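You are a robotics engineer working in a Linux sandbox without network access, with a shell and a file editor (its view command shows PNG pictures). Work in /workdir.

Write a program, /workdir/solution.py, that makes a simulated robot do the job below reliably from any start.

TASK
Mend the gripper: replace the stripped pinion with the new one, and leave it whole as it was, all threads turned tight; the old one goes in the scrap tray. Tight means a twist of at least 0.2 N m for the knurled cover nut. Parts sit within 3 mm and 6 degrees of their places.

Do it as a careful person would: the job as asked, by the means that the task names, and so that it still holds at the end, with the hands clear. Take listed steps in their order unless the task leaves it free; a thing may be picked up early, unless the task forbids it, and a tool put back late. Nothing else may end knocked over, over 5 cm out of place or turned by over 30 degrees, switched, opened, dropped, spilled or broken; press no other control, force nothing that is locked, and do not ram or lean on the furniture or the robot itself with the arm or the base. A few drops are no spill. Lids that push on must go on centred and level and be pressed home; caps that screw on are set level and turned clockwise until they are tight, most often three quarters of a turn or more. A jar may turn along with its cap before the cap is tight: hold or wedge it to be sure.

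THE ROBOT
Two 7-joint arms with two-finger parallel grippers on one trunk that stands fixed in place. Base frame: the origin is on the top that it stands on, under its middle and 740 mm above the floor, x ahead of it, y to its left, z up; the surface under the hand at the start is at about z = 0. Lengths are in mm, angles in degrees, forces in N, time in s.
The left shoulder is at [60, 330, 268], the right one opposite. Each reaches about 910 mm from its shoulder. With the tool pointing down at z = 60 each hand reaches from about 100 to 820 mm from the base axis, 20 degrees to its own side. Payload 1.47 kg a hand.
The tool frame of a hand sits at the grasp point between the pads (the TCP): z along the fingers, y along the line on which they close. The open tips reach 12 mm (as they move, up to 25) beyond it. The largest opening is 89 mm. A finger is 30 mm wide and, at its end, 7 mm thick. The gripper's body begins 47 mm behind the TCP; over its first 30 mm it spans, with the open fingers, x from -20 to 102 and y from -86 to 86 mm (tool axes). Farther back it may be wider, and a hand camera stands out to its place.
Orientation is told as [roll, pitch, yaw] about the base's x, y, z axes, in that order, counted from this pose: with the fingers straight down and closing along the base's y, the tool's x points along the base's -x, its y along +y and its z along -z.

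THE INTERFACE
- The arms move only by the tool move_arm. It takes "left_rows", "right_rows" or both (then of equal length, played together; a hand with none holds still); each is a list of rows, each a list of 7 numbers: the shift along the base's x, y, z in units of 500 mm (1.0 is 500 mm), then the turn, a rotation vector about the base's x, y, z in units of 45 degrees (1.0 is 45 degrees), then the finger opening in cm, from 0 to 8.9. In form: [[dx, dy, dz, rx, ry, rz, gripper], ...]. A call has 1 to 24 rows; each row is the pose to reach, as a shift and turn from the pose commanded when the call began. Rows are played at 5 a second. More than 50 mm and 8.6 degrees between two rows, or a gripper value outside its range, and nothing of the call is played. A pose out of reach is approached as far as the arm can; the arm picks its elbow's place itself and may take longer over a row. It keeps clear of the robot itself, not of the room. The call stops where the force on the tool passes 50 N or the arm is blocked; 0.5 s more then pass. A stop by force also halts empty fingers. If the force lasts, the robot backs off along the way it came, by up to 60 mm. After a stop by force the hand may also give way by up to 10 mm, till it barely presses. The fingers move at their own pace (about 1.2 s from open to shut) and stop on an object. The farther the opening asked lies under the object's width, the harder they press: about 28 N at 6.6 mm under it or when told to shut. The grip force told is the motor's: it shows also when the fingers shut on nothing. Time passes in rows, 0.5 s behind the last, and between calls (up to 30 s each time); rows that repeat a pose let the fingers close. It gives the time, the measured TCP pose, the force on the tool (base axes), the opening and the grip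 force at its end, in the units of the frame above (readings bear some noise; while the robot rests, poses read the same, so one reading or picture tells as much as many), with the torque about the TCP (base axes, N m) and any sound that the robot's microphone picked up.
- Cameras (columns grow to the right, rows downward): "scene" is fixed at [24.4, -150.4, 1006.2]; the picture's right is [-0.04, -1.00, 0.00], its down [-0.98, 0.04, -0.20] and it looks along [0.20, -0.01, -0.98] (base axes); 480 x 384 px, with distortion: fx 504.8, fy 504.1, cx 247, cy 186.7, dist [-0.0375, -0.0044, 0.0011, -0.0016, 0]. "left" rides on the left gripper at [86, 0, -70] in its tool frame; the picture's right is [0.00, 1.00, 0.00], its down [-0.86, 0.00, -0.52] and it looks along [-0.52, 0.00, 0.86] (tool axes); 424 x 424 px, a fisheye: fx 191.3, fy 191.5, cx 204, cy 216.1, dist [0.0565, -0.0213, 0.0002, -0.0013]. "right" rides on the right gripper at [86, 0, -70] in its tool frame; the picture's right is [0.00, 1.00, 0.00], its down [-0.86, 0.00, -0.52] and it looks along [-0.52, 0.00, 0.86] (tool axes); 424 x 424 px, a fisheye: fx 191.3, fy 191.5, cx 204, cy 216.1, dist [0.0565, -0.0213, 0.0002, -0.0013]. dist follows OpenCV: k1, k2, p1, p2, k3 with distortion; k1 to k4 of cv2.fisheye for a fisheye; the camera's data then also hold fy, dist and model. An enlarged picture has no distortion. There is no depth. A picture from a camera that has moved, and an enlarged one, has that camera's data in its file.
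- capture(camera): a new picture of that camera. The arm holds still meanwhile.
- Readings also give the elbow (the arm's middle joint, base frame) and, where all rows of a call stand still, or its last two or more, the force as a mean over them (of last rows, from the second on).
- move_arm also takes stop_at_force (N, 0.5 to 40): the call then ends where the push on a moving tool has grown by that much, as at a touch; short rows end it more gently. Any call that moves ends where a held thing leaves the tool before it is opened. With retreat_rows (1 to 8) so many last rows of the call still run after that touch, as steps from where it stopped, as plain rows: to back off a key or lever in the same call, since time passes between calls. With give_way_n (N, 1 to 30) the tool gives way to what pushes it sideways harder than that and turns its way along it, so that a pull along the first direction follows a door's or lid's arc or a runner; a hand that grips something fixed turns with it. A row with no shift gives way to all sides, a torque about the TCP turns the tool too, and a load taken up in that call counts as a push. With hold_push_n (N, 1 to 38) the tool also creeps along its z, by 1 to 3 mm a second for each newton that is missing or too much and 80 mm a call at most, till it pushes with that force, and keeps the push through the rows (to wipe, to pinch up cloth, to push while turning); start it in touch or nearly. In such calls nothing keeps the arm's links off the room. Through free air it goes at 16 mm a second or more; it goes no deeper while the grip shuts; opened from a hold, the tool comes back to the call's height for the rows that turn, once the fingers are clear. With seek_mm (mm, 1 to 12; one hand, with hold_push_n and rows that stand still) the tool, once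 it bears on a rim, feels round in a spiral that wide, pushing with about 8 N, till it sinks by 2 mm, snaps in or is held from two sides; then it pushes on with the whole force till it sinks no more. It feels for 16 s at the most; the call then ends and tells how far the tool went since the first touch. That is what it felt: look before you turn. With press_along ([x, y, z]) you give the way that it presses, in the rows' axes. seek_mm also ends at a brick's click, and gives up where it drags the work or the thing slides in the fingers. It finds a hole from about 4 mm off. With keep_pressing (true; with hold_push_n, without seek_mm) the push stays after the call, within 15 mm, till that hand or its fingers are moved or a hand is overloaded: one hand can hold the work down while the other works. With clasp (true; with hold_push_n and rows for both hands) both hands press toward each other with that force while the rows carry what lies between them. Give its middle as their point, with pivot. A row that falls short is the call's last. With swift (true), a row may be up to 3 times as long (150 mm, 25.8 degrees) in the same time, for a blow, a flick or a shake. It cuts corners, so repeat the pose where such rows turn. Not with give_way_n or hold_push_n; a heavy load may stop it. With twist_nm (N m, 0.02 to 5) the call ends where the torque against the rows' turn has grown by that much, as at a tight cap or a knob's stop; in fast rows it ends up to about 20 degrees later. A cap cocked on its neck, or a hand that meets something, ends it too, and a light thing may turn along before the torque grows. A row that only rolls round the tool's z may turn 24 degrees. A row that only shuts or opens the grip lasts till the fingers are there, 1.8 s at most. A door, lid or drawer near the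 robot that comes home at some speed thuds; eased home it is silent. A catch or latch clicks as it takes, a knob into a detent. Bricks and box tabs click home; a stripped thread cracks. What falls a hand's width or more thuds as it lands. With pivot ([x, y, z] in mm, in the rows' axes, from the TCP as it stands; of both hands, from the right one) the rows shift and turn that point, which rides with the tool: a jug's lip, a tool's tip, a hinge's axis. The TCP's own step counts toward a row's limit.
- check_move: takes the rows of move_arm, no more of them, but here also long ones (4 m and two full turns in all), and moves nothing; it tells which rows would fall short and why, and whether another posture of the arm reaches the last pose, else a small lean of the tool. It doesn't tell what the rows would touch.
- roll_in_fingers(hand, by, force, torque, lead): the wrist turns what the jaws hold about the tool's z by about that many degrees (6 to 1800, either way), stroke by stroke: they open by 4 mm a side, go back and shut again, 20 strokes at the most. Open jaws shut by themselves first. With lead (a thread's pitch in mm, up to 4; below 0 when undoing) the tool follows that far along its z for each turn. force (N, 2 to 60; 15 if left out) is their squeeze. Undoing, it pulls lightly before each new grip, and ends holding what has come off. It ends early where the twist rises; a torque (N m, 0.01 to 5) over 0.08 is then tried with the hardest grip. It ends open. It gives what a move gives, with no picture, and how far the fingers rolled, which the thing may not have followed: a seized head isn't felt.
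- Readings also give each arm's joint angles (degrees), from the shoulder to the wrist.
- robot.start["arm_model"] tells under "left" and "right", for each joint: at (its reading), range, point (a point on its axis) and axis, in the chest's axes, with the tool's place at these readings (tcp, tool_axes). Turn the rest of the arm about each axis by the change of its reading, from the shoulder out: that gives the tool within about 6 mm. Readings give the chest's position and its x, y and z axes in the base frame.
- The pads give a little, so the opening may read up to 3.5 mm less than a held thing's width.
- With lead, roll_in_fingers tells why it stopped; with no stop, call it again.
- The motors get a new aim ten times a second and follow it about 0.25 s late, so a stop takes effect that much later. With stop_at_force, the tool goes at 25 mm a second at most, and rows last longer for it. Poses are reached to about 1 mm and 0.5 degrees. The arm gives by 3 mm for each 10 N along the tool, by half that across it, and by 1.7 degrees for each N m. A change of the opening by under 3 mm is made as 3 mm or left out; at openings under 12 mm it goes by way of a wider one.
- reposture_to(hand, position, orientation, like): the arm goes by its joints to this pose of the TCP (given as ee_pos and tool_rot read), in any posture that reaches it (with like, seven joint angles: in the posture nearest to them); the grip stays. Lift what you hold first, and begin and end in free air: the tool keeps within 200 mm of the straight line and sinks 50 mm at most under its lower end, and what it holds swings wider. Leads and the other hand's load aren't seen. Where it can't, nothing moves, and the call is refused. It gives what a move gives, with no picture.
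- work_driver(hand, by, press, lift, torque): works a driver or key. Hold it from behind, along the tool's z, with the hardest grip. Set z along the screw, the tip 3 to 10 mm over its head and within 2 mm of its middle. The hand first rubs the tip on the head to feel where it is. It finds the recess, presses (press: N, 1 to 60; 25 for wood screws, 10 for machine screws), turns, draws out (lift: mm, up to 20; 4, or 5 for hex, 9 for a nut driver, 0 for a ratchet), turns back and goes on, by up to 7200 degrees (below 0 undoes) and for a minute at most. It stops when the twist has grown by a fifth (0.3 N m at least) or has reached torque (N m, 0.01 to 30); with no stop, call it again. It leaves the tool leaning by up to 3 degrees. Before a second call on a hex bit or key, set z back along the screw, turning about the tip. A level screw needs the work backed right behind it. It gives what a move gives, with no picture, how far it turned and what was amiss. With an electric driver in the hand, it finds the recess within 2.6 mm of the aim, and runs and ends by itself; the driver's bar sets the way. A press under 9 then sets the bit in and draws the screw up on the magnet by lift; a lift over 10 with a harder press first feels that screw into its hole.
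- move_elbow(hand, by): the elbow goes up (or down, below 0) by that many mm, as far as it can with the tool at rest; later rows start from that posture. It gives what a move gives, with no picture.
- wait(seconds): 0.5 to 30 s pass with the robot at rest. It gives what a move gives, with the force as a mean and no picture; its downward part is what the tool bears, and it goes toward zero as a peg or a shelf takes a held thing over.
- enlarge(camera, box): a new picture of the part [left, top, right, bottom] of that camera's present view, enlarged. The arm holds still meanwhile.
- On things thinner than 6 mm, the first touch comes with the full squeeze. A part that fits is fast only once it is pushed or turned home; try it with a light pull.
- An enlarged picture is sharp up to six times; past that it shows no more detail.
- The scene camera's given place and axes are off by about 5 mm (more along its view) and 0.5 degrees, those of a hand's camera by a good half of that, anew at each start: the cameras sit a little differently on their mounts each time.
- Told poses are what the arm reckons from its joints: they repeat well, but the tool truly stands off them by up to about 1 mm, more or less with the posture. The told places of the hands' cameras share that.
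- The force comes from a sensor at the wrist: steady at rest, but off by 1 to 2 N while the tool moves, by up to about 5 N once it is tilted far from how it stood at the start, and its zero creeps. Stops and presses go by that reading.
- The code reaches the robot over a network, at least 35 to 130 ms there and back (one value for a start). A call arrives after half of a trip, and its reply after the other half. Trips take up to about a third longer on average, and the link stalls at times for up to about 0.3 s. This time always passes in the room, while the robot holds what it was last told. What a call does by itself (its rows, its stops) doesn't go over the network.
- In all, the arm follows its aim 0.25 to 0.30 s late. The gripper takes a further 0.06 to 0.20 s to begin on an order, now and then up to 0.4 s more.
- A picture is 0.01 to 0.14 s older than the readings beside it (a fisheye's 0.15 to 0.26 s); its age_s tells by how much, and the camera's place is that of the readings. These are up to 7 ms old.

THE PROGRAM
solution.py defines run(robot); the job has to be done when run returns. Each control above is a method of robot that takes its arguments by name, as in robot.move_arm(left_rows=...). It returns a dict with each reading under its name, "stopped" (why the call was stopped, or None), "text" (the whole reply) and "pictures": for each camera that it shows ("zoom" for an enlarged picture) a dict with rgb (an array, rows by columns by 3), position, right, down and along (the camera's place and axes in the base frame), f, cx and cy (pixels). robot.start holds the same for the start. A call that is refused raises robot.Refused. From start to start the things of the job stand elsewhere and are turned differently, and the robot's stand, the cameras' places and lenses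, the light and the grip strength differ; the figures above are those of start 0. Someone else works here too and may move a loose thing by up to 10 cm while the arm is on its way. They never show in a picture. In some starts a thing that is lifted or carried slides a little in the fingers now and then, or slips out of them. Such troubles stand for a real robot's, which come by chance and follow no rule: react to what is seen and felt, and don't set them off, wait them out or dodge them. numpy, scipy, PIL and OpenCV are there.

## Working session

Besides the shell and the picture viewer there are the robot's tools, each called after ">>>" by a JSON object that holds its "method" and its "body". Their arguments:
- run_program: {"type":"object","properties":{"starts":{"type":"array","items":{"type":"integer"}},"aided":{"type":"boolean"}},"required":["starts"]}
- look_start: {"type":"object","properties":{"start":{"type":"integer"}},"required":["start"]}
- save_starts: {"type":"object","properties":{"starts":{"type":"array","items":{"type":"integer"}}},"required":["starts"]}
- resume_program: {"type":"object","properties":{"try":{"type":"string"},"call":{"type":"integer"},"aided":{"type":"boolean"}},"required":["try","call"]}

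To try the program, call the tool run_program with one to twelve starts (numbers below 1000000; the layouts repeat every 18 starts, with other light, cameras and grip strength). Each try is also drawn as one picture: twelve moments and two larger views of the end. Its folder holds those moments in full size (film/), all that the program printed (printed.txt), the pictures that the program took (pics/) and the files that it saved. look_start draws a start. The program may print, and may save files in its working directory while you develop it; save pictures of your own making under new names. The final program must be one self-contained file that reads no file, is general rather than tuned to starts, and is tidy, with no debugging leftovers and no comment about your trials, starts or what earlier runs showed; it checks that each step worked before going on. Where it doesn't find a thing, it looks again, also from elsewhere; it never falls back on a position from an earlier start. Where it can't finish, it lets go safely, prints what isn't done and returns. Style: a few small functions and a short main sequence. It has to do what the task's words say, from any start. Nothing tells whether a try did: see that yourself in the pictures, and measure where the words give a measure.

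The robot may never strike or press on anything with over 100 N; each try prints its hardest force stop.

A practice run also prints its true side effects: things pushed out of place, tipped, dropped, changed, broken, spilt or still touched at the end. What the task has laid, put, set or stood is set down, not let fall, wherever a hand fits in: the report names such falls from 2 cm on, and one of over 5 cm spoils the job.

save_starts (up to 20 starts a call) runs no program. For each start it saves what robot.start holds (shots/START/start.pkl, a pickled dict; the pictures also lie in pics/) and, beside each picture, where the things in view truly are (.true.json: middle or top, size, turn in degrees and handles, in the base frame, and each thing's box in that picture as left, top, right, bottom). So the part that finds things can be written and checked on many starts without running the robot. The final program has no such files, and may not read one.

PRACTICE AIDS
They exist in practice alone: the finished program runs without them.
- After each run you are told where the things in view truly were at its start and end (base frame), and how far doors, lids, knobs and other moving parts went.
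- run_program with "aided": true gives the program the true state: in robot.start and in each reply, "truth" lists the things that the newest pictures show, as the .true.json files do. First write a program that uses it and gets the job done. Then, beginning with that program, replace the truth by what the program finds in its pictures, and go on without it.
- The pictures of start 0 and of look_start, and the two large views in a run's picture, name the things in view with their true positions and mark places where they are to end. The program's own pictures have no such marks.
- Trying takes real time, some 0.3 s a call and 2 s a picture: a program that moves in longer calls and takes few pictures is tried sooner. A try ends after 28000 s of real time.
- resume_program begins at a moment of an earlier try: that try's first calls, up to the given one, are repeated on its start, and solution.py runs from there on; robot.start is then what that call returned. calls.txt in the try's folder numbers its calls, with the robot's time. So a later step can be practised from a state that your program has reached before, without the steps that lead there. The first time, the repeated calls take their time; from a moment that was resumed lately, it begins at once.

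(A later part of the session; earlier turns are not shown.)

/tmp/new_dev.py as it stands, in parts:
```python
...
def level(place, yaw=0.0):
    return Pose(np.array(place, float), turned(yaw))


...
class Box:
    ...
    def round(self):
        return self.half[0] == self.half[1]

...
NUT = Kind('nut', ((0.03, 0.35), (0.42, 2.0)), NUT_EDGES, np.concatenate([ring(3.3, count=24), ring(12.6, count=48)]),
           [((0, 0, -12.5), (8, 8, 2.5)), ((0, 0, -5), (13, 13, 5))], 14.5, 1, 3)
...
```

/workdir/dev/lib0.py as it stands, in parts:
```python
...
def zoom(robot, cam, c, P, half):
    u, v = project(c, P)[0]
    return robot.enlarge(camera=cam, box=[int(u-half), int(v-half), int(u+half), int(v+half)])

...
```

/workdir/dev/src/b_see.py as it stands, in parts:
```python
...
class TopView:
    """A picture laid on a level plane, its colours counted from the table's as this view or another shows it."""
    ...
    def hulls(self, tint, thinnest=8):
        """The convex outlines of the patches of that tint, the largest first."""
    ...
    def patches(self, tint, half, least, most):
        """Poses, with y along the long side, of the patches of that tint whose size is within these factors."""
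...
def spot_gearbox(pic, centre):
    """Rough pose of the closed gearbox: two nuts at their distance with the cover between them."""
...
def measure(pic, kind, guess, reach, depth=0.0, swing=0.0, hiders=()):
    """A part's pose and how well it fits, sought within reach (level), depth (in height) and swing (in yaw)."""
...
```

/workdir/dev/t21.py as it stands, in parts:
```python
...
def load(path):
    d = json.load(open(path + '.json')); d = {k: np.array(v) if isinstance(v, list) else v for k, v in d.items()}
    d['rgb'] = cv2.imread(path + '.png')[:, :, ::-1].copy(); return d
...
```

>>> {"method": "run_program", "body": {"starts": [198,199,200,201,202,204,206,208,209,211,212,215], "aided": false}}

```text
start 198: the program ran to its end; ended at 871 s after 667 calls; force stops 0; side effects: none; picture: runs/048_start198/film.png
truly, at the start (base frame, mm): gripper jaw middle [298.0, -152.0, 105.0], turned -90.0 degrees; gripper jaw middle [312.0, -208.0, 105.0], turned 90.0 degrees; new pinion middle [329.0, -365.0, 13.0], turned 102.0 degrees; gear cover middle [305.0, -180.0, 91.0], turned -90.0 degrees; knurled cover nut middle [258.0, -180.0, 93.0], turned -90.0 degrees; knurled cover nut middle [352.0, -180.0, 93.0], turned -90.0 degrees; stripped pinion middle [305.0, -180.0, 83.0], turned -90.0 degrees; scrap top [227.0, -1.0, 4.0], turned -79.0 degrees; leaflet middle [520.0, -124.0, 133.0], turned -90.0 degrees; scrap tray middle [227.0, -1.0, 14.0], turned -79.0 degrees
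truly, at the end (base frame, mm): gripper jaw middle [298.0, -152.0, 105.0], turned -90.0 degrees; gripper jaw middle [312.0, -208.0, 105.0], turned 90.0 degrees; new pinion middle [305.0, -180.0, 83.0], turned 135.0 degrees; gear cover middle [306.0, -180.0, 91.0], turned -90.0 degrees; knurled cover nut middle [258.0, -180.0, 93.0], turned 165.0 degrees; knurled cover nut middle [352.0, -180.0, 93.0], turned 161.0 degrees; stripped pinion middle [230.0, 0.0, 17.0], turned -105.0 degrees; scrap top [227.0, -1.0, 4.0], turned -79.0 degrees

start 199: the program ran to its end; ended at 914 s after 688 calls; force stops 0; side effects: none; picture: runs/048_start199/film.png
truly, at the start (base frame, mm): gripper jaw middle [298.0, 48.0, 105.0], turned -90.0 degrees; gripper jaw middle [312.0, -8.0, 105.0], turned 90.0 degrees; new pinion middle [428.0, -300.0, 13.0], turned 108.0 degrees; gear cover middle [305.0, 20.0, 91.0], turned -90.0 degrees; knurled cover nut middle [258.0, 20.0, 93.0], turned -90.0 degrees; knurled cover nut middle [352.0, 20.0, 93.0], turned -90.0 degrees; stripped pinion middle [305.0, 20.0, 83.0], turned -90.0 degrees; scrap top [232.0, 322.0, 4.0], turned -111.0 degrees; leaflet middle [554.0, -18.0, 133.0], turned -80.0 degrees; scrap tray middle [232.0, 322.0, 14.0], turned -111.0 degrees
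truly, at the end (base frame, mm): gripper jaw middle [298.0, 48.0, 105.0], turned -90.0 degrees; gripper jaw middle [312.0, -8.0, 105.0], turned 90.0 degrees; new pinion middle [305.0, 20.0, 83.0], turned 90.0 degrees; gear cover middle [305.0, 20.0, 91.0], turned -90.0 degrees; knurled cover nut middle [258.0, 20.0, 93.0], turned 150.0 degrees; knurled cover nut middle [352.0, 20.0, 93.0], turned 142.0 degrees; stripped pinion middle [242.0, 348.0, 17.0], turned -1.0 degrees; scrap top [232.0, 322.0, 4.0], turned -111.0 degrees

start 200: the program ran to its end; ended at 60 s after 46 calls; force stops 0; side effects: none; picture: runs/048_start200/film.png
truly, at the start (base frame, mm): gripper jaw middle [298.0, -52.0, 105.0], turned -90.0 degrees; gripper jaw middle [312.0, -108.0, 105.0], turned 90.0 degrees; new pinion middle [188.0, -214.0, 13.0], turned 69.0 degrees; gear cover middle [305.0, -80.0, 91.0], turned -90.0 degrees; knurled cover nut middle [258.0, -80.0, 93.0], turned -90.0 degrees; knurled cover nut middle [352.0, -80.0, 93.0], turned -90.0 degrees; stripped pinion middle [305.0, -80.0, 83.0], turned -90.0 degrees; scrap top [228.0, 182.0, 4.0], turned -69.0 degrees; leaflet middle [559.0, -22.0, 133.0], turned -87.0 degrees; scrap tray middle [228.0, 182.0, 14.0], turned -69.0 degrees
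truly, at the end (base frame, mm): gripper jaw middle [298.0, -52.0, 105.0], turned -90.0 degrees; gripper jaw middle [312.0, -108.0, 105.0], turned 90.0 degrees; new pinion middle [188.0, -214.0, 13.0], turned 69.0 degrees; gear cover middle [305.0, -80.0, 91.0], turned -90.0 degrees; knurled cover nut middle [258.0, -80.0, 93.0], turned -90.0 degrees; knurled cover nut middle [352.0, -80.0, 93.0], turned -90.0 degrees; stripped pinion middle [305.0, -80.0, 83.0], turned -90.0 degrees; scrap top [228.0, 182.0, 4.0], turned -69.0 degrees
Stopped: the gearbox does not show clearly from close by. Not done: survey, take off nuts, take off cover, scrap old pinion, fit new pinion, time racks, fit cover, fit nuts, check tray, check jaws

start 201: the program ran to its end; ended at 814 s after 613 calls; force stops 0; side effects: none; picture: runs/048_start201/film.png
truly, at the start (base frame, mm): gripper jaw middle [348.0, -102.0, 105.0], turned -90.0 degrees; gripper jaw middle [362.0, -158.0, 105.0], turned 90.0 degrees; new pinion middle [171.0, -173.0, 13.0], turned 30.0 degrees; gear cover middle [355.0, -130.0, 91.0], turned -90.0 degrees; knurled cover nut middle [308.0, -130.0, 93.0], turned -90.0 degrees; knurled cover nut middle [402.0, -130.0, 93.0], turned -90.0 degrees; stripped pinion middle [355.0, -130.0, 83.0], turned -90.0 degrees; scrap top [520.0, 120.0, 4.0], turned -100.0 degrees; leaflet middle [586.0, -210.0, 133.0], turned -103.0 degrees; scrap tray middle [520.0, 120.0, 14.0], turned -100.0 degrees
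truly, at the end (base frame, mm): gripper jaw middle [348.0, -102.0, 105.0], turned -90.0 degrees; gripper jaw middle [362.0, -158.0, 105.0], turned 90.0 degrees; new pinion middle [355.0, -130.0, 83.0], turned 22.0 degrees; gear cover middle [355.0, -129.0, 91.0], turned -90.0 degrees; knurled cover nut middle [308.0, -130.0, 93.0], turned -3.0 degrees; knurled cover nut middle [402.0, -130.0, 93.0], turned 162.0 degrees; stripped pinion middle [521.0, 121.0, 17.0], turned -23.0 degrees; scrap top [521.0, 120.0, 4.0], turned -100.0 degrees

start 202: the program ran to its end; ended at 1066 s after 866 calls; force stops 0; side effects: none; picture: runs/048_start202/film.png
truly, at the start (base frame, mm): gripper jaw middle [198.0, -202.0, 105.0], turned -90.0 degrees; gripper jaw middle [212.0, -258.0, 105.0], turned 90.0 degrees; new pinion middle [404.0, -409.0, 13.0], turned -155.0 degrees; gear cover middle [205.0, -230.0, 91.0], turned -90.0 degrees; knurled cover nut middle [158.0, -230.0, 93.0], turned -90.0 degrees; knurled cover nut middle [252.0, -230.0, 93.0], turned -90.0 degrees; stripped pinion middle [205.0, -230.0, 83.0], turned -90.0 degrees; scrap top [136.0, -84.0, 4.0], turned -74.0 degrees; leaflet middle [480.0, -136.0, 133.0], turned -85.0 degrees; scrap tray middle [136.0, -84.0, 14.0], turned -74.0 degrees
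truly, at the end (base frame, mm): gripper jaw middle [198.0, -202.0, 105.0], turned -90.0 degrees; gripper jaw middle [212.0, -258.0, 105.0], turned 90.0 degrees; new pinion middle [205.0, -230.0, 83.0], turned -89.0 degrees; gear cover middle [205.0, -230.0, 91.0], turned -90.0 degrees; knurled cover nut middle [158.0, -230.0, 93.0], turned -71.0 degrees; knurled cover nut middle [252.0, -230.0, 93.0], turned 148.0 degrees; stripped pinion middle [137.0, -74.0, 17.0], turned 1.0 degrees; scrap top [136.0, -84.0, 4.0], turned -74.0 degrees

start 204: the program ran to its end; ended at 976 s after 800 calls; force stops 0; side effects: none; picture: runs/048_start204/film.png
truly, at the start (base frame, mm): gripper jaw middle [198.0, -152.0, 105.0], turned -90.0 degrees; gripper jaw middle [212.0, -208.0, 105.0], turned 90.0 degrees; new pinion middle [142.0, -54.0, 13.0], turned -109.0 degrees; gear cover middle [205.0, -180.0, 91.0], turned -90.0 degrees; knurled cover nut middle [158.0, -180.0, 93.0], turned -90.0 degrees; knurled cover nut middle [252.0, -180.0, 93.0], turned -90.0 degrees; stripped pinion middle [205.0, -180.0, 83.0], turned -90.0 degrees; scrap top [227.0, 104.0, 4.0], turned -90.0 degrees; leaflet middle [464.0, -242.0, 133.0], turned -91.0 degrees; scrap tray middle [227.0, 104.0, 14.0], turned -90.0 degrees
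truly, at the end (base frame, mm): gripper jaw middle [198.0, -152.0, 105.0], turned -90.0 degrees; gripper jaw middle [212.0, -208.0, 105.0], turned 90.0 degrees; gear cover middle [205.0, -180.0, 91.0], turned -90.0 degrees; knurled cover nut middle [158.0, -180.0, 93.0], turned 37.0 degrees; knurled cover nut middle [252.0, -180.0, 93.0], turned 170.0 degrees; stripped pinion middle [229.0, 106.0, 17.0], turned -62.0 degrees; scrap top [227.0, 104.0, 4.0], turned -90.0 degrees

start 206: the program ran to its end; ended at 855 s after 622 calls; force stops 0; side effects: none; picture: runs/048_start206/film.png
truly, at the start (base frame, mm): gripper jaw middle [248.0, -2.0, 105.0], turned -90.0 degrees; gripper jaw middle [262.0, -58.0, 105.0], turned 90.0 degrees; new pinion middle [212.0, -203.0, 13.0], turned 27.0 degrees; gear cover middle [255.0, -30.0, 91.0], turned -90.0 degrees; knurled cover nut middle [208.0, -30.0, 93.0], turned -90.0 degrees; knurled cover nut middle [302.0, -30.0, 93.0], turned -90.0 degrees; stripped pinion middle [255.0, -30.0, 83.0], turned -90.0 degrees; scrap top [214.0, 143.0, 4.0], turned -152.0 degrees; leaflet middle [456.0, -163.0, 133.0], turned -93.0 degrees; scrap tray middle [214.0, 143.0, 14.0], turned -152.0 degrees
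truly, at the end (base frame, mm): gripper jaw middle [248.0, -2.0, 105.0], turned -90.0 degrees; gripper jaw middle [262.0, -58.0, 105.0], turned 90.0 degrees; new pinion middle [255.0, -30.0, 83.0], turned 23.0 degrees; gear cover middle [256.0, -31.0, 91.0], turned -90.0 degrees; knurled cover nut middle [208.0, -30.0, 93.0], turned -178.0 degrees; knurled cover nut middle [302.0, -30.0, 93.0], turned 160.0 degrees; stripped pinion middle [255.0, 154.0, 17.0], turned -29.0 degrees; scrap top [217.0, 145.0, 4.0], turned -151.0 degrees; scrap tray middle [217.0, 145.0, 14.0], turned -151.0 degrees

start 208: the program ran to its end; ended at 818 s after 615 calls; force stops 0; side effects: none; picture: runs/048_start208/film.png
truly, at the start (base frame, mm): gripper jaw middle [283.0, -74.0, 105.0], turned -45.0 degrees; gripper jaw middle [333.0, -103.0, 105.0], turned 135.0 degrees; new pinion middle [289.0, -204.0, 13.0], turned -40.0 degrees; gear cover middle [308.0, -88.0, 91.0], turned -45.0 degrees; knurled cover nut middle [274.0, -122.0, 93.0], turned -45.0 degrees; knurled cover nut middle [341.0, -55.0, 93.0], turned -45.0 degrees; stripped pinion middle [308.0, -88.0, 83.0], turned -45.0 degrees; scrap top [174.0, 135.0, 4.0], turned -22.0 degrees; leaflet middle [552.0, 27.0, 133.0], turned -40.0 degrees; scrap tray middle [174.0, 135.0, 14.0], turned -22.0 degrees
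truly, at the end (base frame, mm): gripper jaw middle [283.0, -74.0, 105.0], turned -45.0 degrees; gripper jaw middle [333.0, -103.0, 105.0], turned 135.0 degrees; new pinion middle [308.0, -89.0, 83.0], turned 45.0 degrees; gear cover middle [307.0, -89.0, 91.0], turned -45.0 degrees; knurled cover nut middle [274.0, -122.0, 93.0], turned 80.0 degrees; knurled cover nut middle [341.0, -55.0, 93.0], turned 74.0 degrees; stripped pinion middle [172.0, 133.0, 17.0], turned -59.0 degrees; scrap top [174.0, 135.0, 4.0], turned -22.0 degrees; leaflet middle [552.0, 27.0, 133.0], turned -40.0 degrees; scrap tray middle [174.0, 135.0, 14.0], turned -22.0 degrees

start 209: the program ran to its end; ended at 856 s after 657 calls; force stops 0; side effects: none; picture: runs/048_start209/film.png
truly, at the start (base frame, mm): gripper jaw middle [248.0, -2.0, 105.0], turned -90.0 degrees; gripper jaw middle [262.0, -58.0, 105.0], turned 90.0 degrees; new pinion middle [329.0, -224.0, 13.0], turned 47.0 degrees; gear cover middle [255.0, -30.0, 91.0], turned -90.0 degrees; knurled cover nut middle [208.0, -30.0, 93.0], turned -90.0 degrees; knurled cover nut middle [302.0, -30.0, 93.0], turned -90.0 degrees; stripped pinion middle [255.0, -30.0, 83.0], turned -90.0 degrees; scrap top [240.0, 222.0, 4.0], turned -82.0 degrees; leaflet middle [536.0, -12.0, 133.0], turned -92.0 degrees; scrap tray middle [240.0, 222.0, 14.0], turned -82.0 degrees
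truly, at the end (base frame, mm): gripper jaw middle [248.0, 0.0, 105.0], turned -90.0 degrees; gripper jaw middle [263.0, -59.0, 105.0], turned 90.0 degrees; new pinion middle [255.0, -30.0, 83.0], turned 19.0 degrees; gear cover middle [255.0, -30.0, 91.0], turned -90.0 degrees; knurled cover nut middle [208.0, -30.0, 93.0], turned 174.0 degrees; knurled cover nut middle [302.0, -30.0, 93.0], turned 164.0 degrees; stripped pinion middle [240.0, 222.0, 17.0], turned -38.0 degrees; scrap top [240.0, 222.0, 4.0], turned -82.0 degrees

start 211: the program ran to its end; ended at 1006 s after 765 calls; force stops 0; side effects: none; picture: runs/048_start211/film.png
truly, at the start (base frame, mm): gripper jaw middle [283.0, -74.0, 105.0], turned -45.0 degrees; gripper jaw middle [333.0, -103.0, 105.0], turned 135.0 degrees; new pinion middle [470.0, -236.0, 13.0], turned 134.0 degrees; gear cover middle [308.0, -88.0, 91.0], turned -45.0 degrees; knurled cover nut middle [274.0, -122.0, 93.0], turned -45.0 degrees; knurled cover nut middle [341.0, -55.0, 93.0], turned -45.0 degrees; stripped pinion middle [308.0, -88.0, 83.0], turned -45.0 degrees; scrap top [155.0, 110.0, 4.0], turned -49.0 degrees; leaflet middle [562.0, 15.0, 133.0], turned -54.0 degrees; scrap tray middle [155.0, 110.0, 14.0], turned -49.0 degrees
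truly, at the end (base frame, mm): gripper jaw middle [283.0, -74.0, 105.0], turned -45.0 degrees; gripper jaw middle [332.0, -103.0, 105.0], turned 135.0 degrees; gear cover middle [308.0, -89.0, 91.0], turned -45.0 degrees; knurled cover nut middle [274.0, -122.0, 93.0], turned 27.0 degrees; knurled cover nut middle [341.0, -55.0, 93.0], turned 18.0 degrees; stripped pinion middle [156.0, 111.0, 17.0], turned -46.0 degrees; scrap top [155.0, 110.0, 4.0], turned -49.0 degrees; leaflet middle [562.0, 15.0, 133.0], turned -54.0 degrees; scrap tray middle [155.0, 110.0, 14.0], turned -49.0 degrees

start 212: the program ran to its end; ended at 954 s after 721 calls; force stops 0; side effects: none; picture: runs/048_start212/film.png
truly, at the start (base frame, mm): gripper jaw middle [248.0, -202.0, 105.0], turned -90.0 degrees; gripper jaw middle [262.0, -258.0, 105.0], turned 90.0 degrees; new pinion middle [129.0, -232.0, 13.0], turned 9.0 degrees; gear cover middle [255.0, -230.0, 91.0], turned -90.0 degrees; knurled cover nut middle [208.0, -230.0, 93.0], turned -90.0 degrees; knurled cover nut middle [302.0, -230.0, 93.0], turned -90.0 degrees; stripped pinion middle [255.0, -230.0, 83.0], turned -90.0 degrees; scrap top [343.0, 35.0, 4.0], turned -103.0 degrees; scrap tray middle [343.0, 35.0, 14.0], turned -103.0 degrees; leaflet middle [485.0, -335.0, 133.0], turned -89.0 degrees
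truly, at the end (base frame, mm): gripper jaw middle [248.0, -202.0, 105.0], turned -90.0 degrees; gripper jaw middle [262.0, -258.0, 105.0], turned 90.0 degrees; new pinion middle [255.0, -230.0, 83.0], turned -135.0 degrees; gear cover middle [255.0, -230.0, 91.0], turned -90.0 degrees; knurled cover nut middle [208.0, -230.0, 93.0], turned -124.0 degrees; knurled cover nut middle [302.0, -230.0, 93.0], turned 58.0 degrees; stripped pinion middle [343.0, 33.0, 17.0], turned -35.0 degrees; scrap top [343.0, 35.0, 4.0], turned -103.0 degrees; scrap tray middle [343.0, 35.0, 14.0], turned -103.0 degrees

start 215: the program ran to its end; ended at 598 s after 478 calls; force stops 0; side effects: none; picture: runs/048_start215/film.png
truly, at the start (base frame, mm): gripper jaw middle [248.0, -102.0, 105.0], turned -90.0 degrees; gripper jaw middle [262.0, -158.0, 105.0], turned 90.0 degrees; new pinion middle [116.0, -142.0, 13.0], turned -38.0 degrees; gear cover middle [255.0, -130.0, 91.0], turned -90.0 degrees; knurled cover nut middle [208.0, -130.0, 93.0], turned -90.0 degrees; knurled cover nut middle [302.0, -130.0, 93.0], turned -90.0 degrees; stripped pinion middle [255.0, -130.0, 83.0], turned -90.0 degrees; scrap top [355.0, -31.0, 4.0], turned 94.0 degrees; leaflet middle [530.0, -189.0, 133.0], turned -88.0 degrees; scrap tray middle [355.0, -31.0, 14.0], turned 94.0 degrees
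truly, at the end (base frame, mm): gripper jaw middle [248.0, -102.0, 105.0], turned -90.0 degrees; gripper jaw middle [262.0, -158.0, 105.0], turned 90.0 degrees; new pinion middle [116.0, -142.0, 13.0], turned -38.0 degrees; gear cover middle [402.0, -28.0, 28.0], turned 176.0 degrees; knurled cover nut middle [175.0, 50.0, 8.0], turned 175.0 degrees; knurled cover nut middle [295.0, 150.0, 8.0], turned 152.0 degrees; stripped pinion middle [255.0, -130.0, 83.0], turned -90.0 degrees; scrap top [379.0, -29.0, 4.0], turned 95.0 degrees
The cover slipped out of the fingers.
Stopped: the cover could not be picked up. Not done: take off cover, scrap old pinion, fit new pinion, time racks, fit cover, fit nuts, check tray, check jaws
```

```bash
cd /workdir/runs; ls 048_start200/pics/*.png; cat 048_start200/calls.txt | cut -c1-120 | head -50; ls 048_start215/pics/*.png | xargs -n1 basename | tr '\n' ' '; python3 -c "
import cv2, numpy as np, glob
fs=sorted(glob.glob('048_start200/pics/*.png'))[-6:]
ims=[cv2.resize(cv2.imread(f),(480,480)) for f in fs]
while len(ims)<6: ims.append(0*ims[0])
cv2.imwrite('/workdir/dev/m200.png',np.vstack([np.hstack(ims[:3]),np.hstack(ims[3:])])); print(fs)"; cat /workdir/dev/t21.py; sed -n '1,/^class TopView/p' /workdir/dev/src/b_see.py;  sed -n '/^def spot_gearbox/,/^def in_sight/p' /workdir/dev/src/b_see.py
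```

```text
048_start200/pics/000_left.png
048_start200/pics/000_right.png
048_start200/pics/000_scene.png
048_start200/pics/012_left.png
048_start200/pics/021_zoom.png
048_start200/pics/029_zoom.png
048_start200/pics/037_zoom.png
048_start200/pics/045_zoom.png
1 0.8 s move_arm
2 1.7 s move_arm
3 7.2 s reposture_to
4 7.4 s check_move
5 7.5 s check_move
6 12.3 s move_arm
7 12.4 s check_move
8 13.3 s move_arm
9 14.4 s wait
10 14.5 s capture
11 16.1 s move_arm
12 16.4 s check_move
13 16.4 s check_move
14 21.3 s move_arm
15 21.4 s check_move
16 22.2 s move_arm
17 23.3 s wait
18 23.4 s enlarge
19 23.6 s check_move
20 23.7 s check_move
21 28.6 s move_arm
22 28.7 s check_move
23 29.5 s move_arm
24 30.8 s wait
25 30.9 s enlarge
26 31.1 s check_move
27 31.2 s check_move
28 36.0 s move_arm
29 36.1 s check_move
30 37.1 s move_arm
31 38.2 s wait
32 38.3 s enlarge
33 38.5 s check_move
34 38.6 s check_move
35 43.5 s move_arm
36 43.6 s check_move
37 44.4 s move_arm
38 45.5 s wait
39 45.6 s enlarge
40 51.4 s move_arm
41 51.6 s check_move
42 51.7 s check_move
43 57.0 s move_arm
44 58.5 s reposture_to
45 58.6 s check_move
46 59.5 s move_arm
000_left.png 000_right.png 000_scene.png 012_left.png 022_zoom.png 030_zoom.png 038_zoom.png 046_zoom.png 056_zoom.png 064_zoom.png 137_left.png 145_zoom.png 154_zoom.png 162_zoom.png 227_left.png 235_zoom.png 242_zoom.png 250_zoom.png 267_zoom.png 269_left.png 277_zoom.png 284_zoom.png 291_zoom.png 299_zoom.png 301_left.png 310_zoom.png 318_zoom.png 325_zoom.png 332_zoom.png 334_left.png 349_left.png 361_zoom.png 370_zoom.png 377_zoom.png 385_zoom.png 387_left.png 396_left.png 403_left.png 411_left.png 420_left.png 429_left.png 438_left.png 445_left.png 452_left.png 459_left.png 467_left.png 474_left.png 482_zoom.png 484_left.png 491_zoom.png 499_zoom.png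 506_zoom.png 513_zoom.png 515_left.png ['048_start200/pics/000_scene.png', '048_start200/pics/012_left.png', '048_start200/pics/021_zoom.png', '048_start200/pics/029_zoom.png', '048_start200/pics/037_zoom.png', '048_start200/pics/045_zoom.png']
from fake import *
import cv2, json
np.set_printoptions(precision=2, suppress=True, linewidth=200)
def load(path):
    d = json.load(open(path + '.json')); d = {k: np.array(v) if isinstance(v, list) else v for k, v in d.items()}
    d['rgb'] = cv2.imread(path + '.png')[:, :, ::-1].copy(); return d
def calibrated(run, rough):
    import glob
    names = sorted(glob.glob(f'/workdir/runs/{run}/pics/*_zoom.png'))[:4]
    pics = [load(n[:-4]) for n in names]
    mount, gb = S.calibrate(pics, rough)
    return [S.remounted(p, mount) for p in pics], gb, mount
if __name__ == '__main__':
    pics, gb, mount = calibrated('040_start160', S.level([255, -30, 101], 90))
    print(gb.place, gb.yaw, mount)
    tiles = []
    for pic in pics:
        row = []
        for s in (1, -1):
            c = S.project(pic, gb([s * 60, 0, 15])); h = 65
            x0, y0 = int(c[0] - h), int(c[1] - h)
            M = np.float32([[3, 0, -3 * x0], [0, 3, -3 * y0]])
            im = cv2.warpAffine(pic['rgb'][:, :, ::-1].copy(), M, (390, 390), flags=cv2.INTER_CUBIC)
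            cv2.putText(im, f'{x0},{y0}', (3, 14), 0, 0.5, (0, 255, 0), 1)
            row.append(im)
        tiles.append(np.vstack(row))
    cv2.imwrite('/workdir/dev/m160c.png', np.hstack(tiles))
# ---------------------------------------------------------------- pictures

def camera_axes(pic):
    return np.column_stack([pic['right'], pic['down'], pic['along']])


def remounted(pic, mount):
    """The picture with its camera shifted and turned by the six numbers of mount, in its own axes."""
    axes = camera_axes(pic)
    right, down, along = (axes @ Rotation.from_rotvec(mount[3:], degrees=True).as_matrix()).T
    return dict(pic, position=pic['position'] + axes @ mount[:3], right=right, down=down, along=along)


def project(pic, points):
    """Column and row at which the picture shows points of the base frame."""
    x, y, z = np.moveaxis((points - pic['position']) @ camera_axes(pic), -1, 0)
    k = pic.get('dist')
    if pic.get('model') == 'fisheye':
        radius = np.hypot(x, y) + 1e-9
        angle = np.arctan2(radius, z)
        scale = angle * np.polyval([*k[::-1], 1], angle ** 2) / radius
        x, y = x * scale, y * scale
    else:
        x, y = x / np.maximum(z, 1), y / np.maximum(z, 1)
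        if k is not None:
            r2 = np.minimum(x * x + y * y, 1)
            scale = np.polyval([k[4], k[1], k[0], 1], r2)
            x, y = (x * scale + 2 * k[2] * x * y + k[3] * (r2 + 2 * x * x),
                    y * scale + 2 * k[3] * x * y + k[2] * (r2 + 2 * y * y))
    return np.stack([pic['cx'] + pic['f'] * x, pic['cy'] + pic.get('fy', pic['f']) * y], axis=-1)


def sample(image, pixels):
    """The image's values at a two-dimensional array of pixels; NaN outside it."""
    return cv2.remap(image, pixels.astype(np.float32), None, cv2.INTER_LINEAR, borderValue=(np.nan,) * 4)


def log_colour(pic, blur):
    return np.log(cv2.GaussianBlur(pic['rgb'].astype(np.float32), (0, 0), blur) + 10)


def pixels_per_mm(pic, place):
    return pic['f'] / np.linalg.norm(place - pic['position'])


def commonest(tints):
    warmth = np.nan_to_num(tints.sum(axis=1), nan=9)
    counts, edges = np.histogram(warmth, 160, (-0.4, 0.4))
    near = abs(warmth - edges[gaussian_filter1d(counts, 2).argmax()]) < 0.02
    return np.median(tints[near], axis=0) if near.any() else np.zeros(2)


class TopView:
def spot_gearbox(pic, centre):
    """Rough pose of the closed gearbox: two nuts at their distance with the cover between them."""
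    view = TopView(pic, at_height(centre, COVER_TOP))
    covered = view.points[view.mask(COVER.tint)]
    nuts = [pose.place for pose in view.patches(NUT.tint, NUT.half, 0.5, 1.6)]
    for a, b in combinations(nuts, 2):
        middle = (a + b) / 2
        if abs(span(a, b) - 2 * STUD_OFFSET) < 10 and (span(covered, middle) < 25).sum() * view.cell ** 2 > 700:
            return level(middle, heading(b - a) + 90)
    return None


def spot_tray(pic, centre):
    view = TopView(pic, at_height(centre, 2 * TRAY_HALF[2] - 4))
    for pose in view.patches(TRAY_TINT, TRAY_HALF, 0.85, 1.25):
        return Box(level(at_height(pose.place, TRAY_HALF[2]), pose.yaw), TRAY_HALF)
    return None


def spot_leaflet(pic, centre):
    """The standing leaflet, from the straight edge of its sheet that rests on the table and faces the camera."""
    feet = []
    for hull in TopView(pic, at_height(centre, 0), half=600).hulls(PAPER_TINT)[:1]:
        for gaze in any_yaw(at_height(pic['position'], 0), 1):
            back, along, _ = gaze.inverse()(np.pad(hull, ((0, 0), (0, 1)))).T
            ends = along[back < back.min() + 12]
            if back.min() > 50 and abs(np.ptp(ends) - 2 * LEAFLET_HALF[1]) < 50:
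                middle = [back.min() + 3, (ends.min() + ends.max()) / 2, 0]
                feet.append((back.min() + np.ptp(ends), gaze * level(middle)))
    if not feet:
        return None
    foot = max(feet, key=lambda foot: foot[0])[1]
    return Box(foot * leaning(LEAFLET_LEAN) * level([LEAFLET_HALF[0], 0, LEAFLET_HALF[2]]), LEAFLET_HALF)


def image_normals(pic, outline, pose):
    """Unit vectors across the outline's edges as they lie in the picture."""
    points, across = outline[:, 0], outline[:, 1]
    along = project(pic, pose(points + 0.1 * np.cross(across, UP))) - project(pic, pose(points))
    return along[:, ::-1] * [1, -1] / np.linalg.norm(along, axis=1, keepdims=True)


def best_match(pic, outline, poses, shifts, blur):
    """Of all poses and shifts, the one at which the outline lies best on edges, and how well (up to 1)."""
    pixels = max(0.8, blur * pixels_per_mm(pic, poses[0].place))
    down, right = np.gradient(log_colour(pic, pixels) * pixels, axis=(0, 1))
    best = (-1.0, poses[0])
    for pose in poses:
        at = project(pic, pose(outline[:, 0]) + shifts[:, None])
        gx, gy = sample(right, at), sample(down, at)
        nx, ny = image_normals(pic, outline, pose).T[..., None]
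        across, along = np.linalg.norm(gx * nx + gy * ny, axis=-1), np.linalg.norm(gy * nx - gx * ny, axis=-1)
        scores = np.nan_to_num((across - along) / (across + along + 0.03)).mean(axis=1)
        if scores.max() > best[0]:
            best = (scores.max(), Pose(pose.place + shifts[scores.argmax()], pose.turn))
    return best[1], best[0]


def edge_pixels(pic, outline, pose, band):
    """For each point of the outline, the pixel of the sharpest edge within the band and its weight."""
    offsets = np.linspace(-band - 0.3, band + 0.3, 41)
    at = project(pic, pose(outline[:, None, 0] + outline[:, None, 1] * offsets[:, None]))
    profiles = gaussian_filter1d(sample(log_colour(pic, 1.0), at), 1.5, axis=1, order=1)
    contrast = np.nan_to_num(np.linalg.norm(profiles, axis=-1)) / (offsets[1] - offsets[0])
    peak = (contrast * (abs(offsets) <= band)).argmax(axis=1)
    rows = np.arange(len(outline))
    strength = contrast[rows, peak]
    crest = (strength >= contrast[rows, peak - 1]) & (strength >= contrast[rows, peak + 1])
    return at[rows, peak], crest * strength / (strength + 0.1)


def misses(pic, outline, pose, edges):
    """How far, in mm, each point of the outline lies from its edge in the picture."""
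    pixels, weights = edges
    error = (project(pic, pose(outline[:, 0])) - pixels) * image_normals(pic, outline, pose)
    return error.sum(axis=1) * weights / pixels_per_mm(pic, pose.place)


def fit_outline(pic, outline, pose, doubt):
    """The pose near the given one that fits the edges; doubt is how far its x, y, z and yaw may be off."""
    def moved(change):
        return Pose(pose.place + change[:3], turned(change[3]) * pose.turn)

    def residuals(change, edges):
        return np.append(np.arcsinh(misses(pic, outline, moved(change), edges) / 0.08), change / doubt)

    change = np.zeros(4)
    for band in (1.2, 0.7, 0.45):
        change = least_squares(residuals, change, args=(edge_pixels(pic, outline, moved(change), band),)).x
    return moved(change)


def in_sight(eye, points, boxes):
```

View /workdir/dev/m200.png

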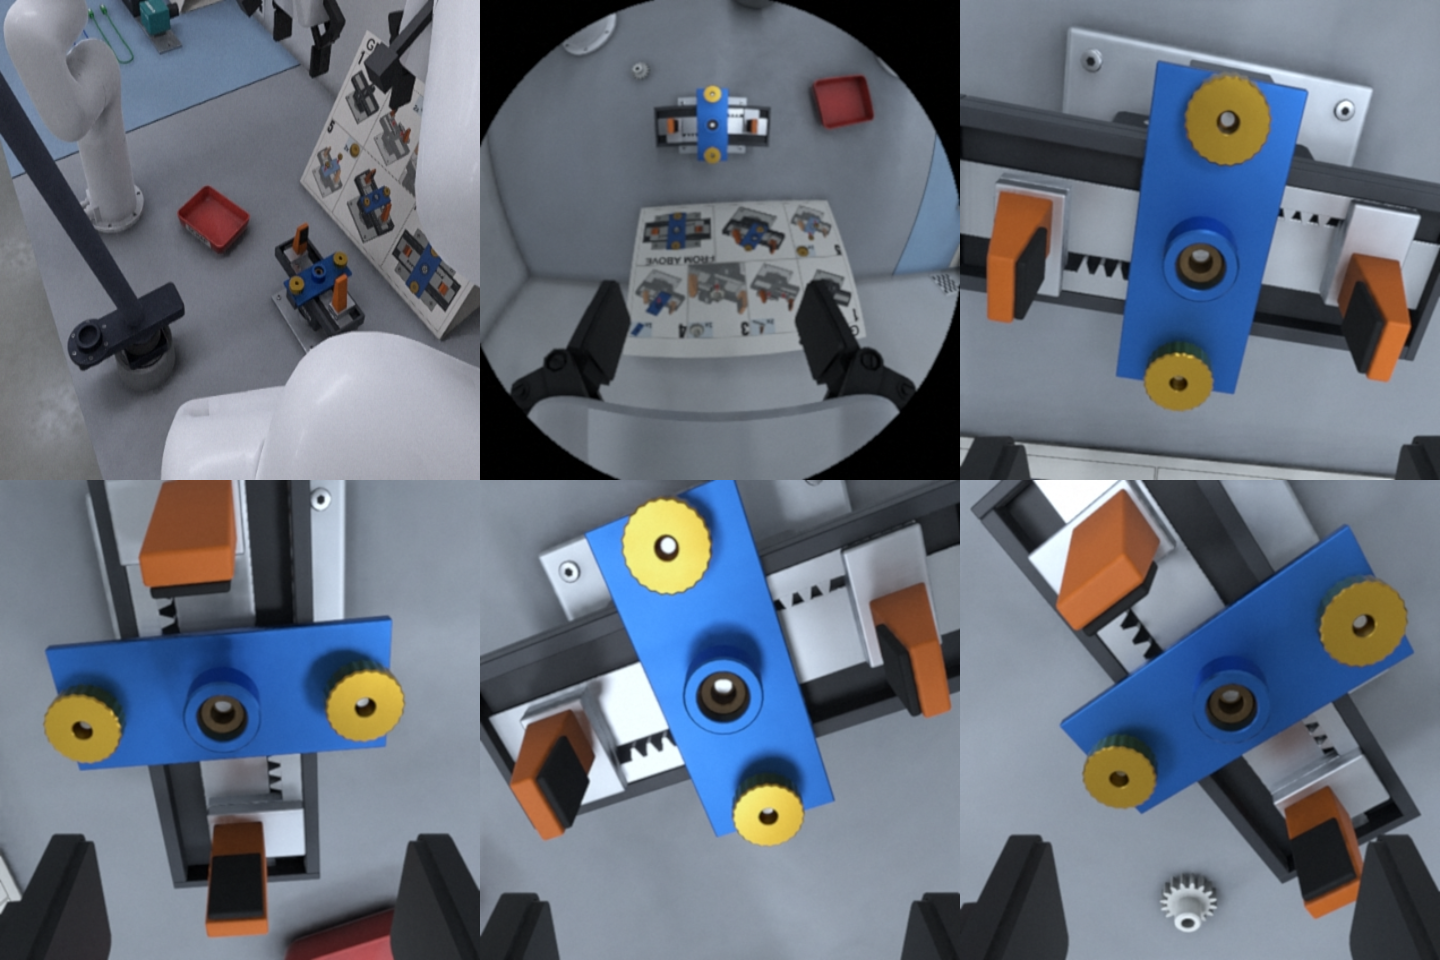

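View /workdir/runs/048_start215/film.png

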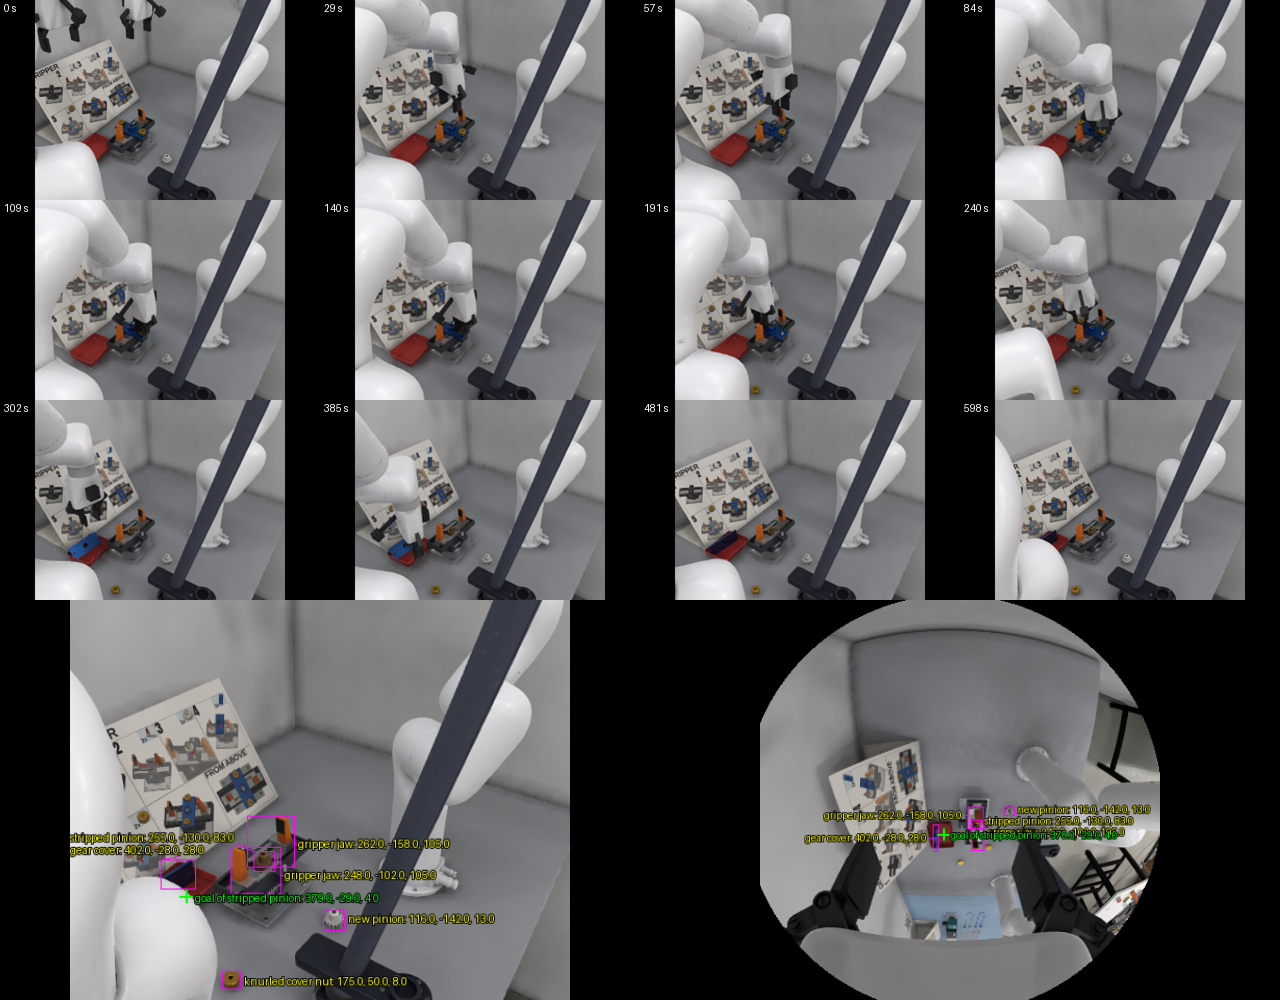

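```bash
cd /workdir/dev; sed -n '/^def measure/,/^def /p' src/b_see.py; cat > t29.py <<'EOF'
from t21 import *
import glob
run = '/workdir/runs/048_start200/pics/'
rough = None
for n in ('000_left', '000_right', '000_scene', '012_left'):
    p = S.spot_gearbox(load(run + n), np.array([300., 0, 0]))
    print(n, p and (p.place, p.yaw)); rough = p or rough
over = load(run + '012_left')
view = S.TopView(over, np.array([305., -80, 101]))
print([(p.place) for p in view.patches(S.NUT.tint, S.NUT.half, 0.5, 1.6)], view.table)
for h in view.hulls(S.NUT.tint): print(cv2.minAreaRect(h))
pics = [load(n[:-4]) for n in sorted(glob.glob(run + '*zoom.png'))]
for r in (rough, S.level([305, -80, 101], 90)):
    print(r.place, r.yaw, [(p.place.round(1).tolist(), round(p.yaw, 1), round(s, 2)) for p, s in (S.measure(pic, S.CLOSED, r, reach=10, depth=6, swing=2) for pic in pics)])
EOF
python3 t29.py
```

```text
def measure(pic, kind, guess, reach, depth=0.0, swing=0.0, hiders=()):
    """A part's pose and how well it fits, sought within reach (level), depth (in height) and swing (in yaw)."""
    core = Box(guess * level(kind.solids[-1][0]), 0.9 * np.array(kind.solids[-1][1]))
    outline = kind.outline[in_sight(pic['position'], guess(kind.outline[:, 0]), [core, *hiders])]
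    sight = guess.place - pic['position']
    step = max(0.6, reach / 12)
    heights = np.linspace(-depth, depth, 1 + 2 * int(np.ceil(depth / 2)))
    shifts = (grid(np.zeros(3), reach, step).reshape(-1, 1, 3) + heights[:, None] * sight / sight[2]).reshape(-1, 3)
    yaws = np.linspace(-swing, swing, 1 + 2 * int(np.ceil(swing * kind.half[1] / 50)))
    pose, _ = best_match(pic, outline, [guess * level(np.zeros(3), yaw) for yaw in yaws], shifts, step / 2)
    pose = fit_outline(pic, outline, pose, np.array([3, 3, 3 if depth else 0.001, 3 if swing else 0.001]))
    pose, score = best_match(pic, outline, [pose], np.zeros((1, 3)), 0.25)
    dev_fit(pic, kind, guess, pose, score, outline, dict(reach=reach, depth=depth, swing=swing, hiders=hiders))  #DEV
    return pose, score


def densest(views, masks, size, places):
000_left (array([297.5, -81. , 101. ]), np.float64(-90.00000000000001))
000_right (array([304.5, -79. , 101. ]), np.float64(89.99999999999999))
000_scene (array([301.75, -72.25, 101.  ]), np.float64(90.30314944371413))
012_left (array([296.5, -80. , 101. ]), np.float64(89.99999999999999))
[array([248., -80., 101.]), array([346., -80., 101.]), array([523.6, 103.2, 101. ])] [-0.07 -0.09]
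((248.0, -80.0), (20.0, 22.0), 90.0)
((346.0, -80.0), (20.0, 22.0), 90.0)
((523.6000366210938, 103.20000457763672), (22.360679626464844, 14.310833930969238), 63.43495178222656)
[296.5 -80.  101. ] 89.99999999999999 [([297.3, -80.1, 107.6], np.float64(90.1), np.float64(0.7)), ([303.0, -87.4, 108.0], np.float64(90.0), np.float64(0.69)), ([306.7, -81.8, 99.7], np.float64(90.6), np.float64(0.37)), ([305.8, -77.3, 99.3], np.float64(90.5), np.float64(0.34))]
[305. -80. 101.] 89.99999999999999 [([297.4, -80.1, 107.5], np.float64(90.1), np.float64(0.7)), ([303.0, -87.4, 107.9], np.float64(90.0), np.float64(0.68)), ([311.9, -83.5, 107.8], np.float64(90.1), np.float64(0.75)), ([310.6, -74.2, 107.7], np.float64(90.0), np.float64(0.66))]
```

```bash
cd /workdir/runs/048_start215; sed -n '235,365p' calls.txt | grep -v check_move | awk '{printf "%s:%s:%s ", $1,$2,$4} END{print ""}'; python3 -c "
import cv2, numpy as np, glob
ns=['269_left','310_zoom','318_zoom','325_zoom','332_zoom','334_left','349_left','361_zoom','370_zoom','377_zoom','385_zoom','387_left']
ims=[cv2.resize(cv2.imread('pics/%s.png'%n),(390,390)) for n in ns]
for i,n in zip(ims,ns): cv2.putText(i,n,(4,18),0,0.6,(0,255,0),2)
cv2.imwrite('/workdir/dev/m215.png',np.vstack([np.hstack(ims[k:k+4]) for k in (0,4,8)]))"
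```

```text
235:311.1:wait 236:311.2:capture 239:316.7:move_arm 241:317.6:move_arm 242:318.6:wait 243:318.7:enlarge 246:323.7:move_arm 248:324.6:move_arm 249:325.6:wait 250:325.7:enlarge 253:330.7:move_arm 255:331.5:move_arm 256:332.6:wait 257:332.6:enlarge 260:337.7:move_arm 262:338.5:move_arm 263:339.6:wait 264:339.6:enlarge 265:340.7:wait 266:340.7:capture 269:346.8:move_arm 271:351.0:move_arm 273:351.9:move_arm 274:352.9:wait 275:353.0:enlarge 278:358.1:move_arm 280:359.0:move_arm 281:360.0:wait 282:360.1:enlarge 285:365.8:move_arm 287:367.0:move_arm 288:368.1:wait 289:368.1:enlarge 292:373.4:move_arm 294:374.2:move_arm 295:375.2:wait 296:375.3:enlarge 297:376.4:wait 298:376.4:capture 299:384.8:move_arm 302:406.4:move_arm 304:407.3:move_arm 305:408.2:move_arm 306:410.4:move_arm 307:412.0:move_arm 308:414.1:move_arm 309:415.1:move_arm 310:416.2:wait 311:416.2:capture 314:422.2:move_arm 316:427.1:move_arm 317:428.4:reposture_to 319:429.3:move_arm 320:430.6:reposture_to 321:431.7:wait 322:431.7:enlarge 323:433.1:reposture_to 326:438.1:move_arm 327:439.4:reposture_to 329:440.3:move_arm 330:441.4:wait 331:441.4:enlarge 334:446.4:move_arm 336:447.3:move_arm 337:448.3:wait 338:448.4:enlarge 341:453.4:move_arm 343:454.3:move_arm 344:455.3:wait 345:455.4:enlarge 346:456.4:wait 347:456.5:capture 350:462.3:move_arm 352:466.8:move_arm 354:467.6:move_arm 355:468.7:wait 356:468.7:capture 359:474.0:move_arm 361:474.9:move_arm 362:475.9:wait 363:476.0:capture 
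```

View /workdir/dev/m215.png

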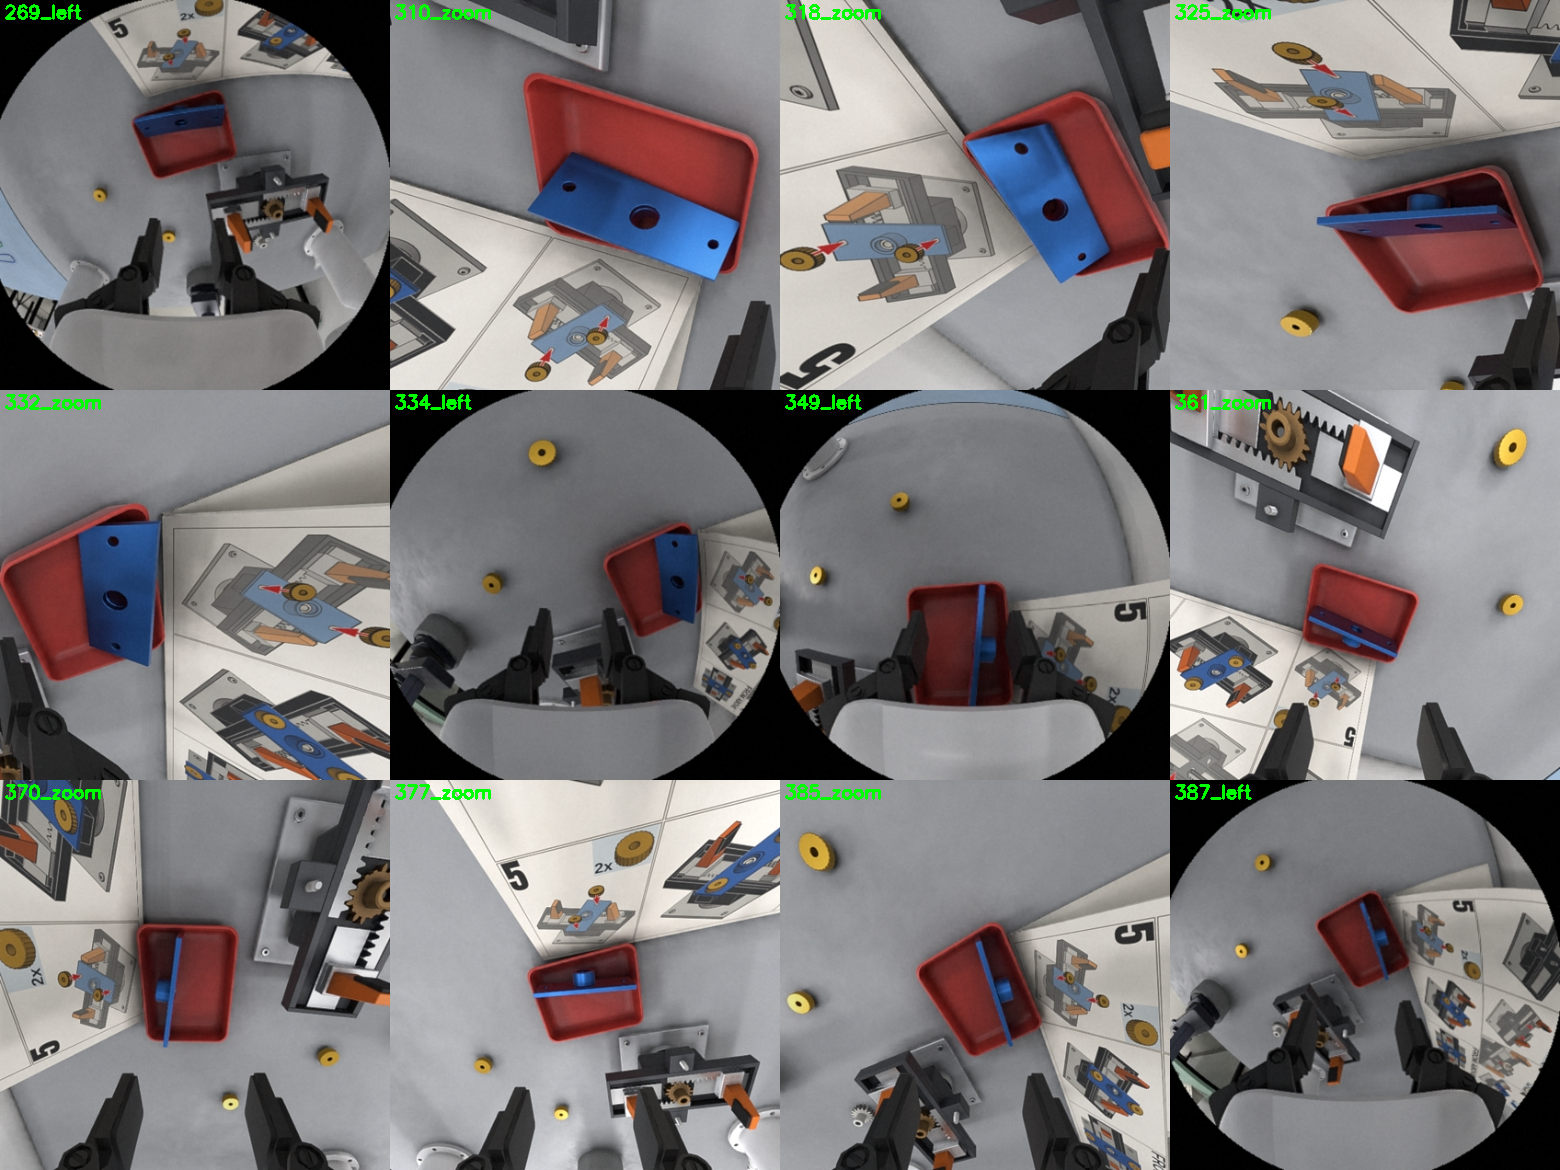

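>>> {"method": "save_starts", "body": {"starts": [200,215]}}

```text
shots/200: start.pkl, pics/000_scene.true.json, pics/000_right.true.json, pics/000_left.true.json
shots/215: start.pkl, pics/000_scene.true.json, pics/000_right.true.json, pics/000_left.true.json
```

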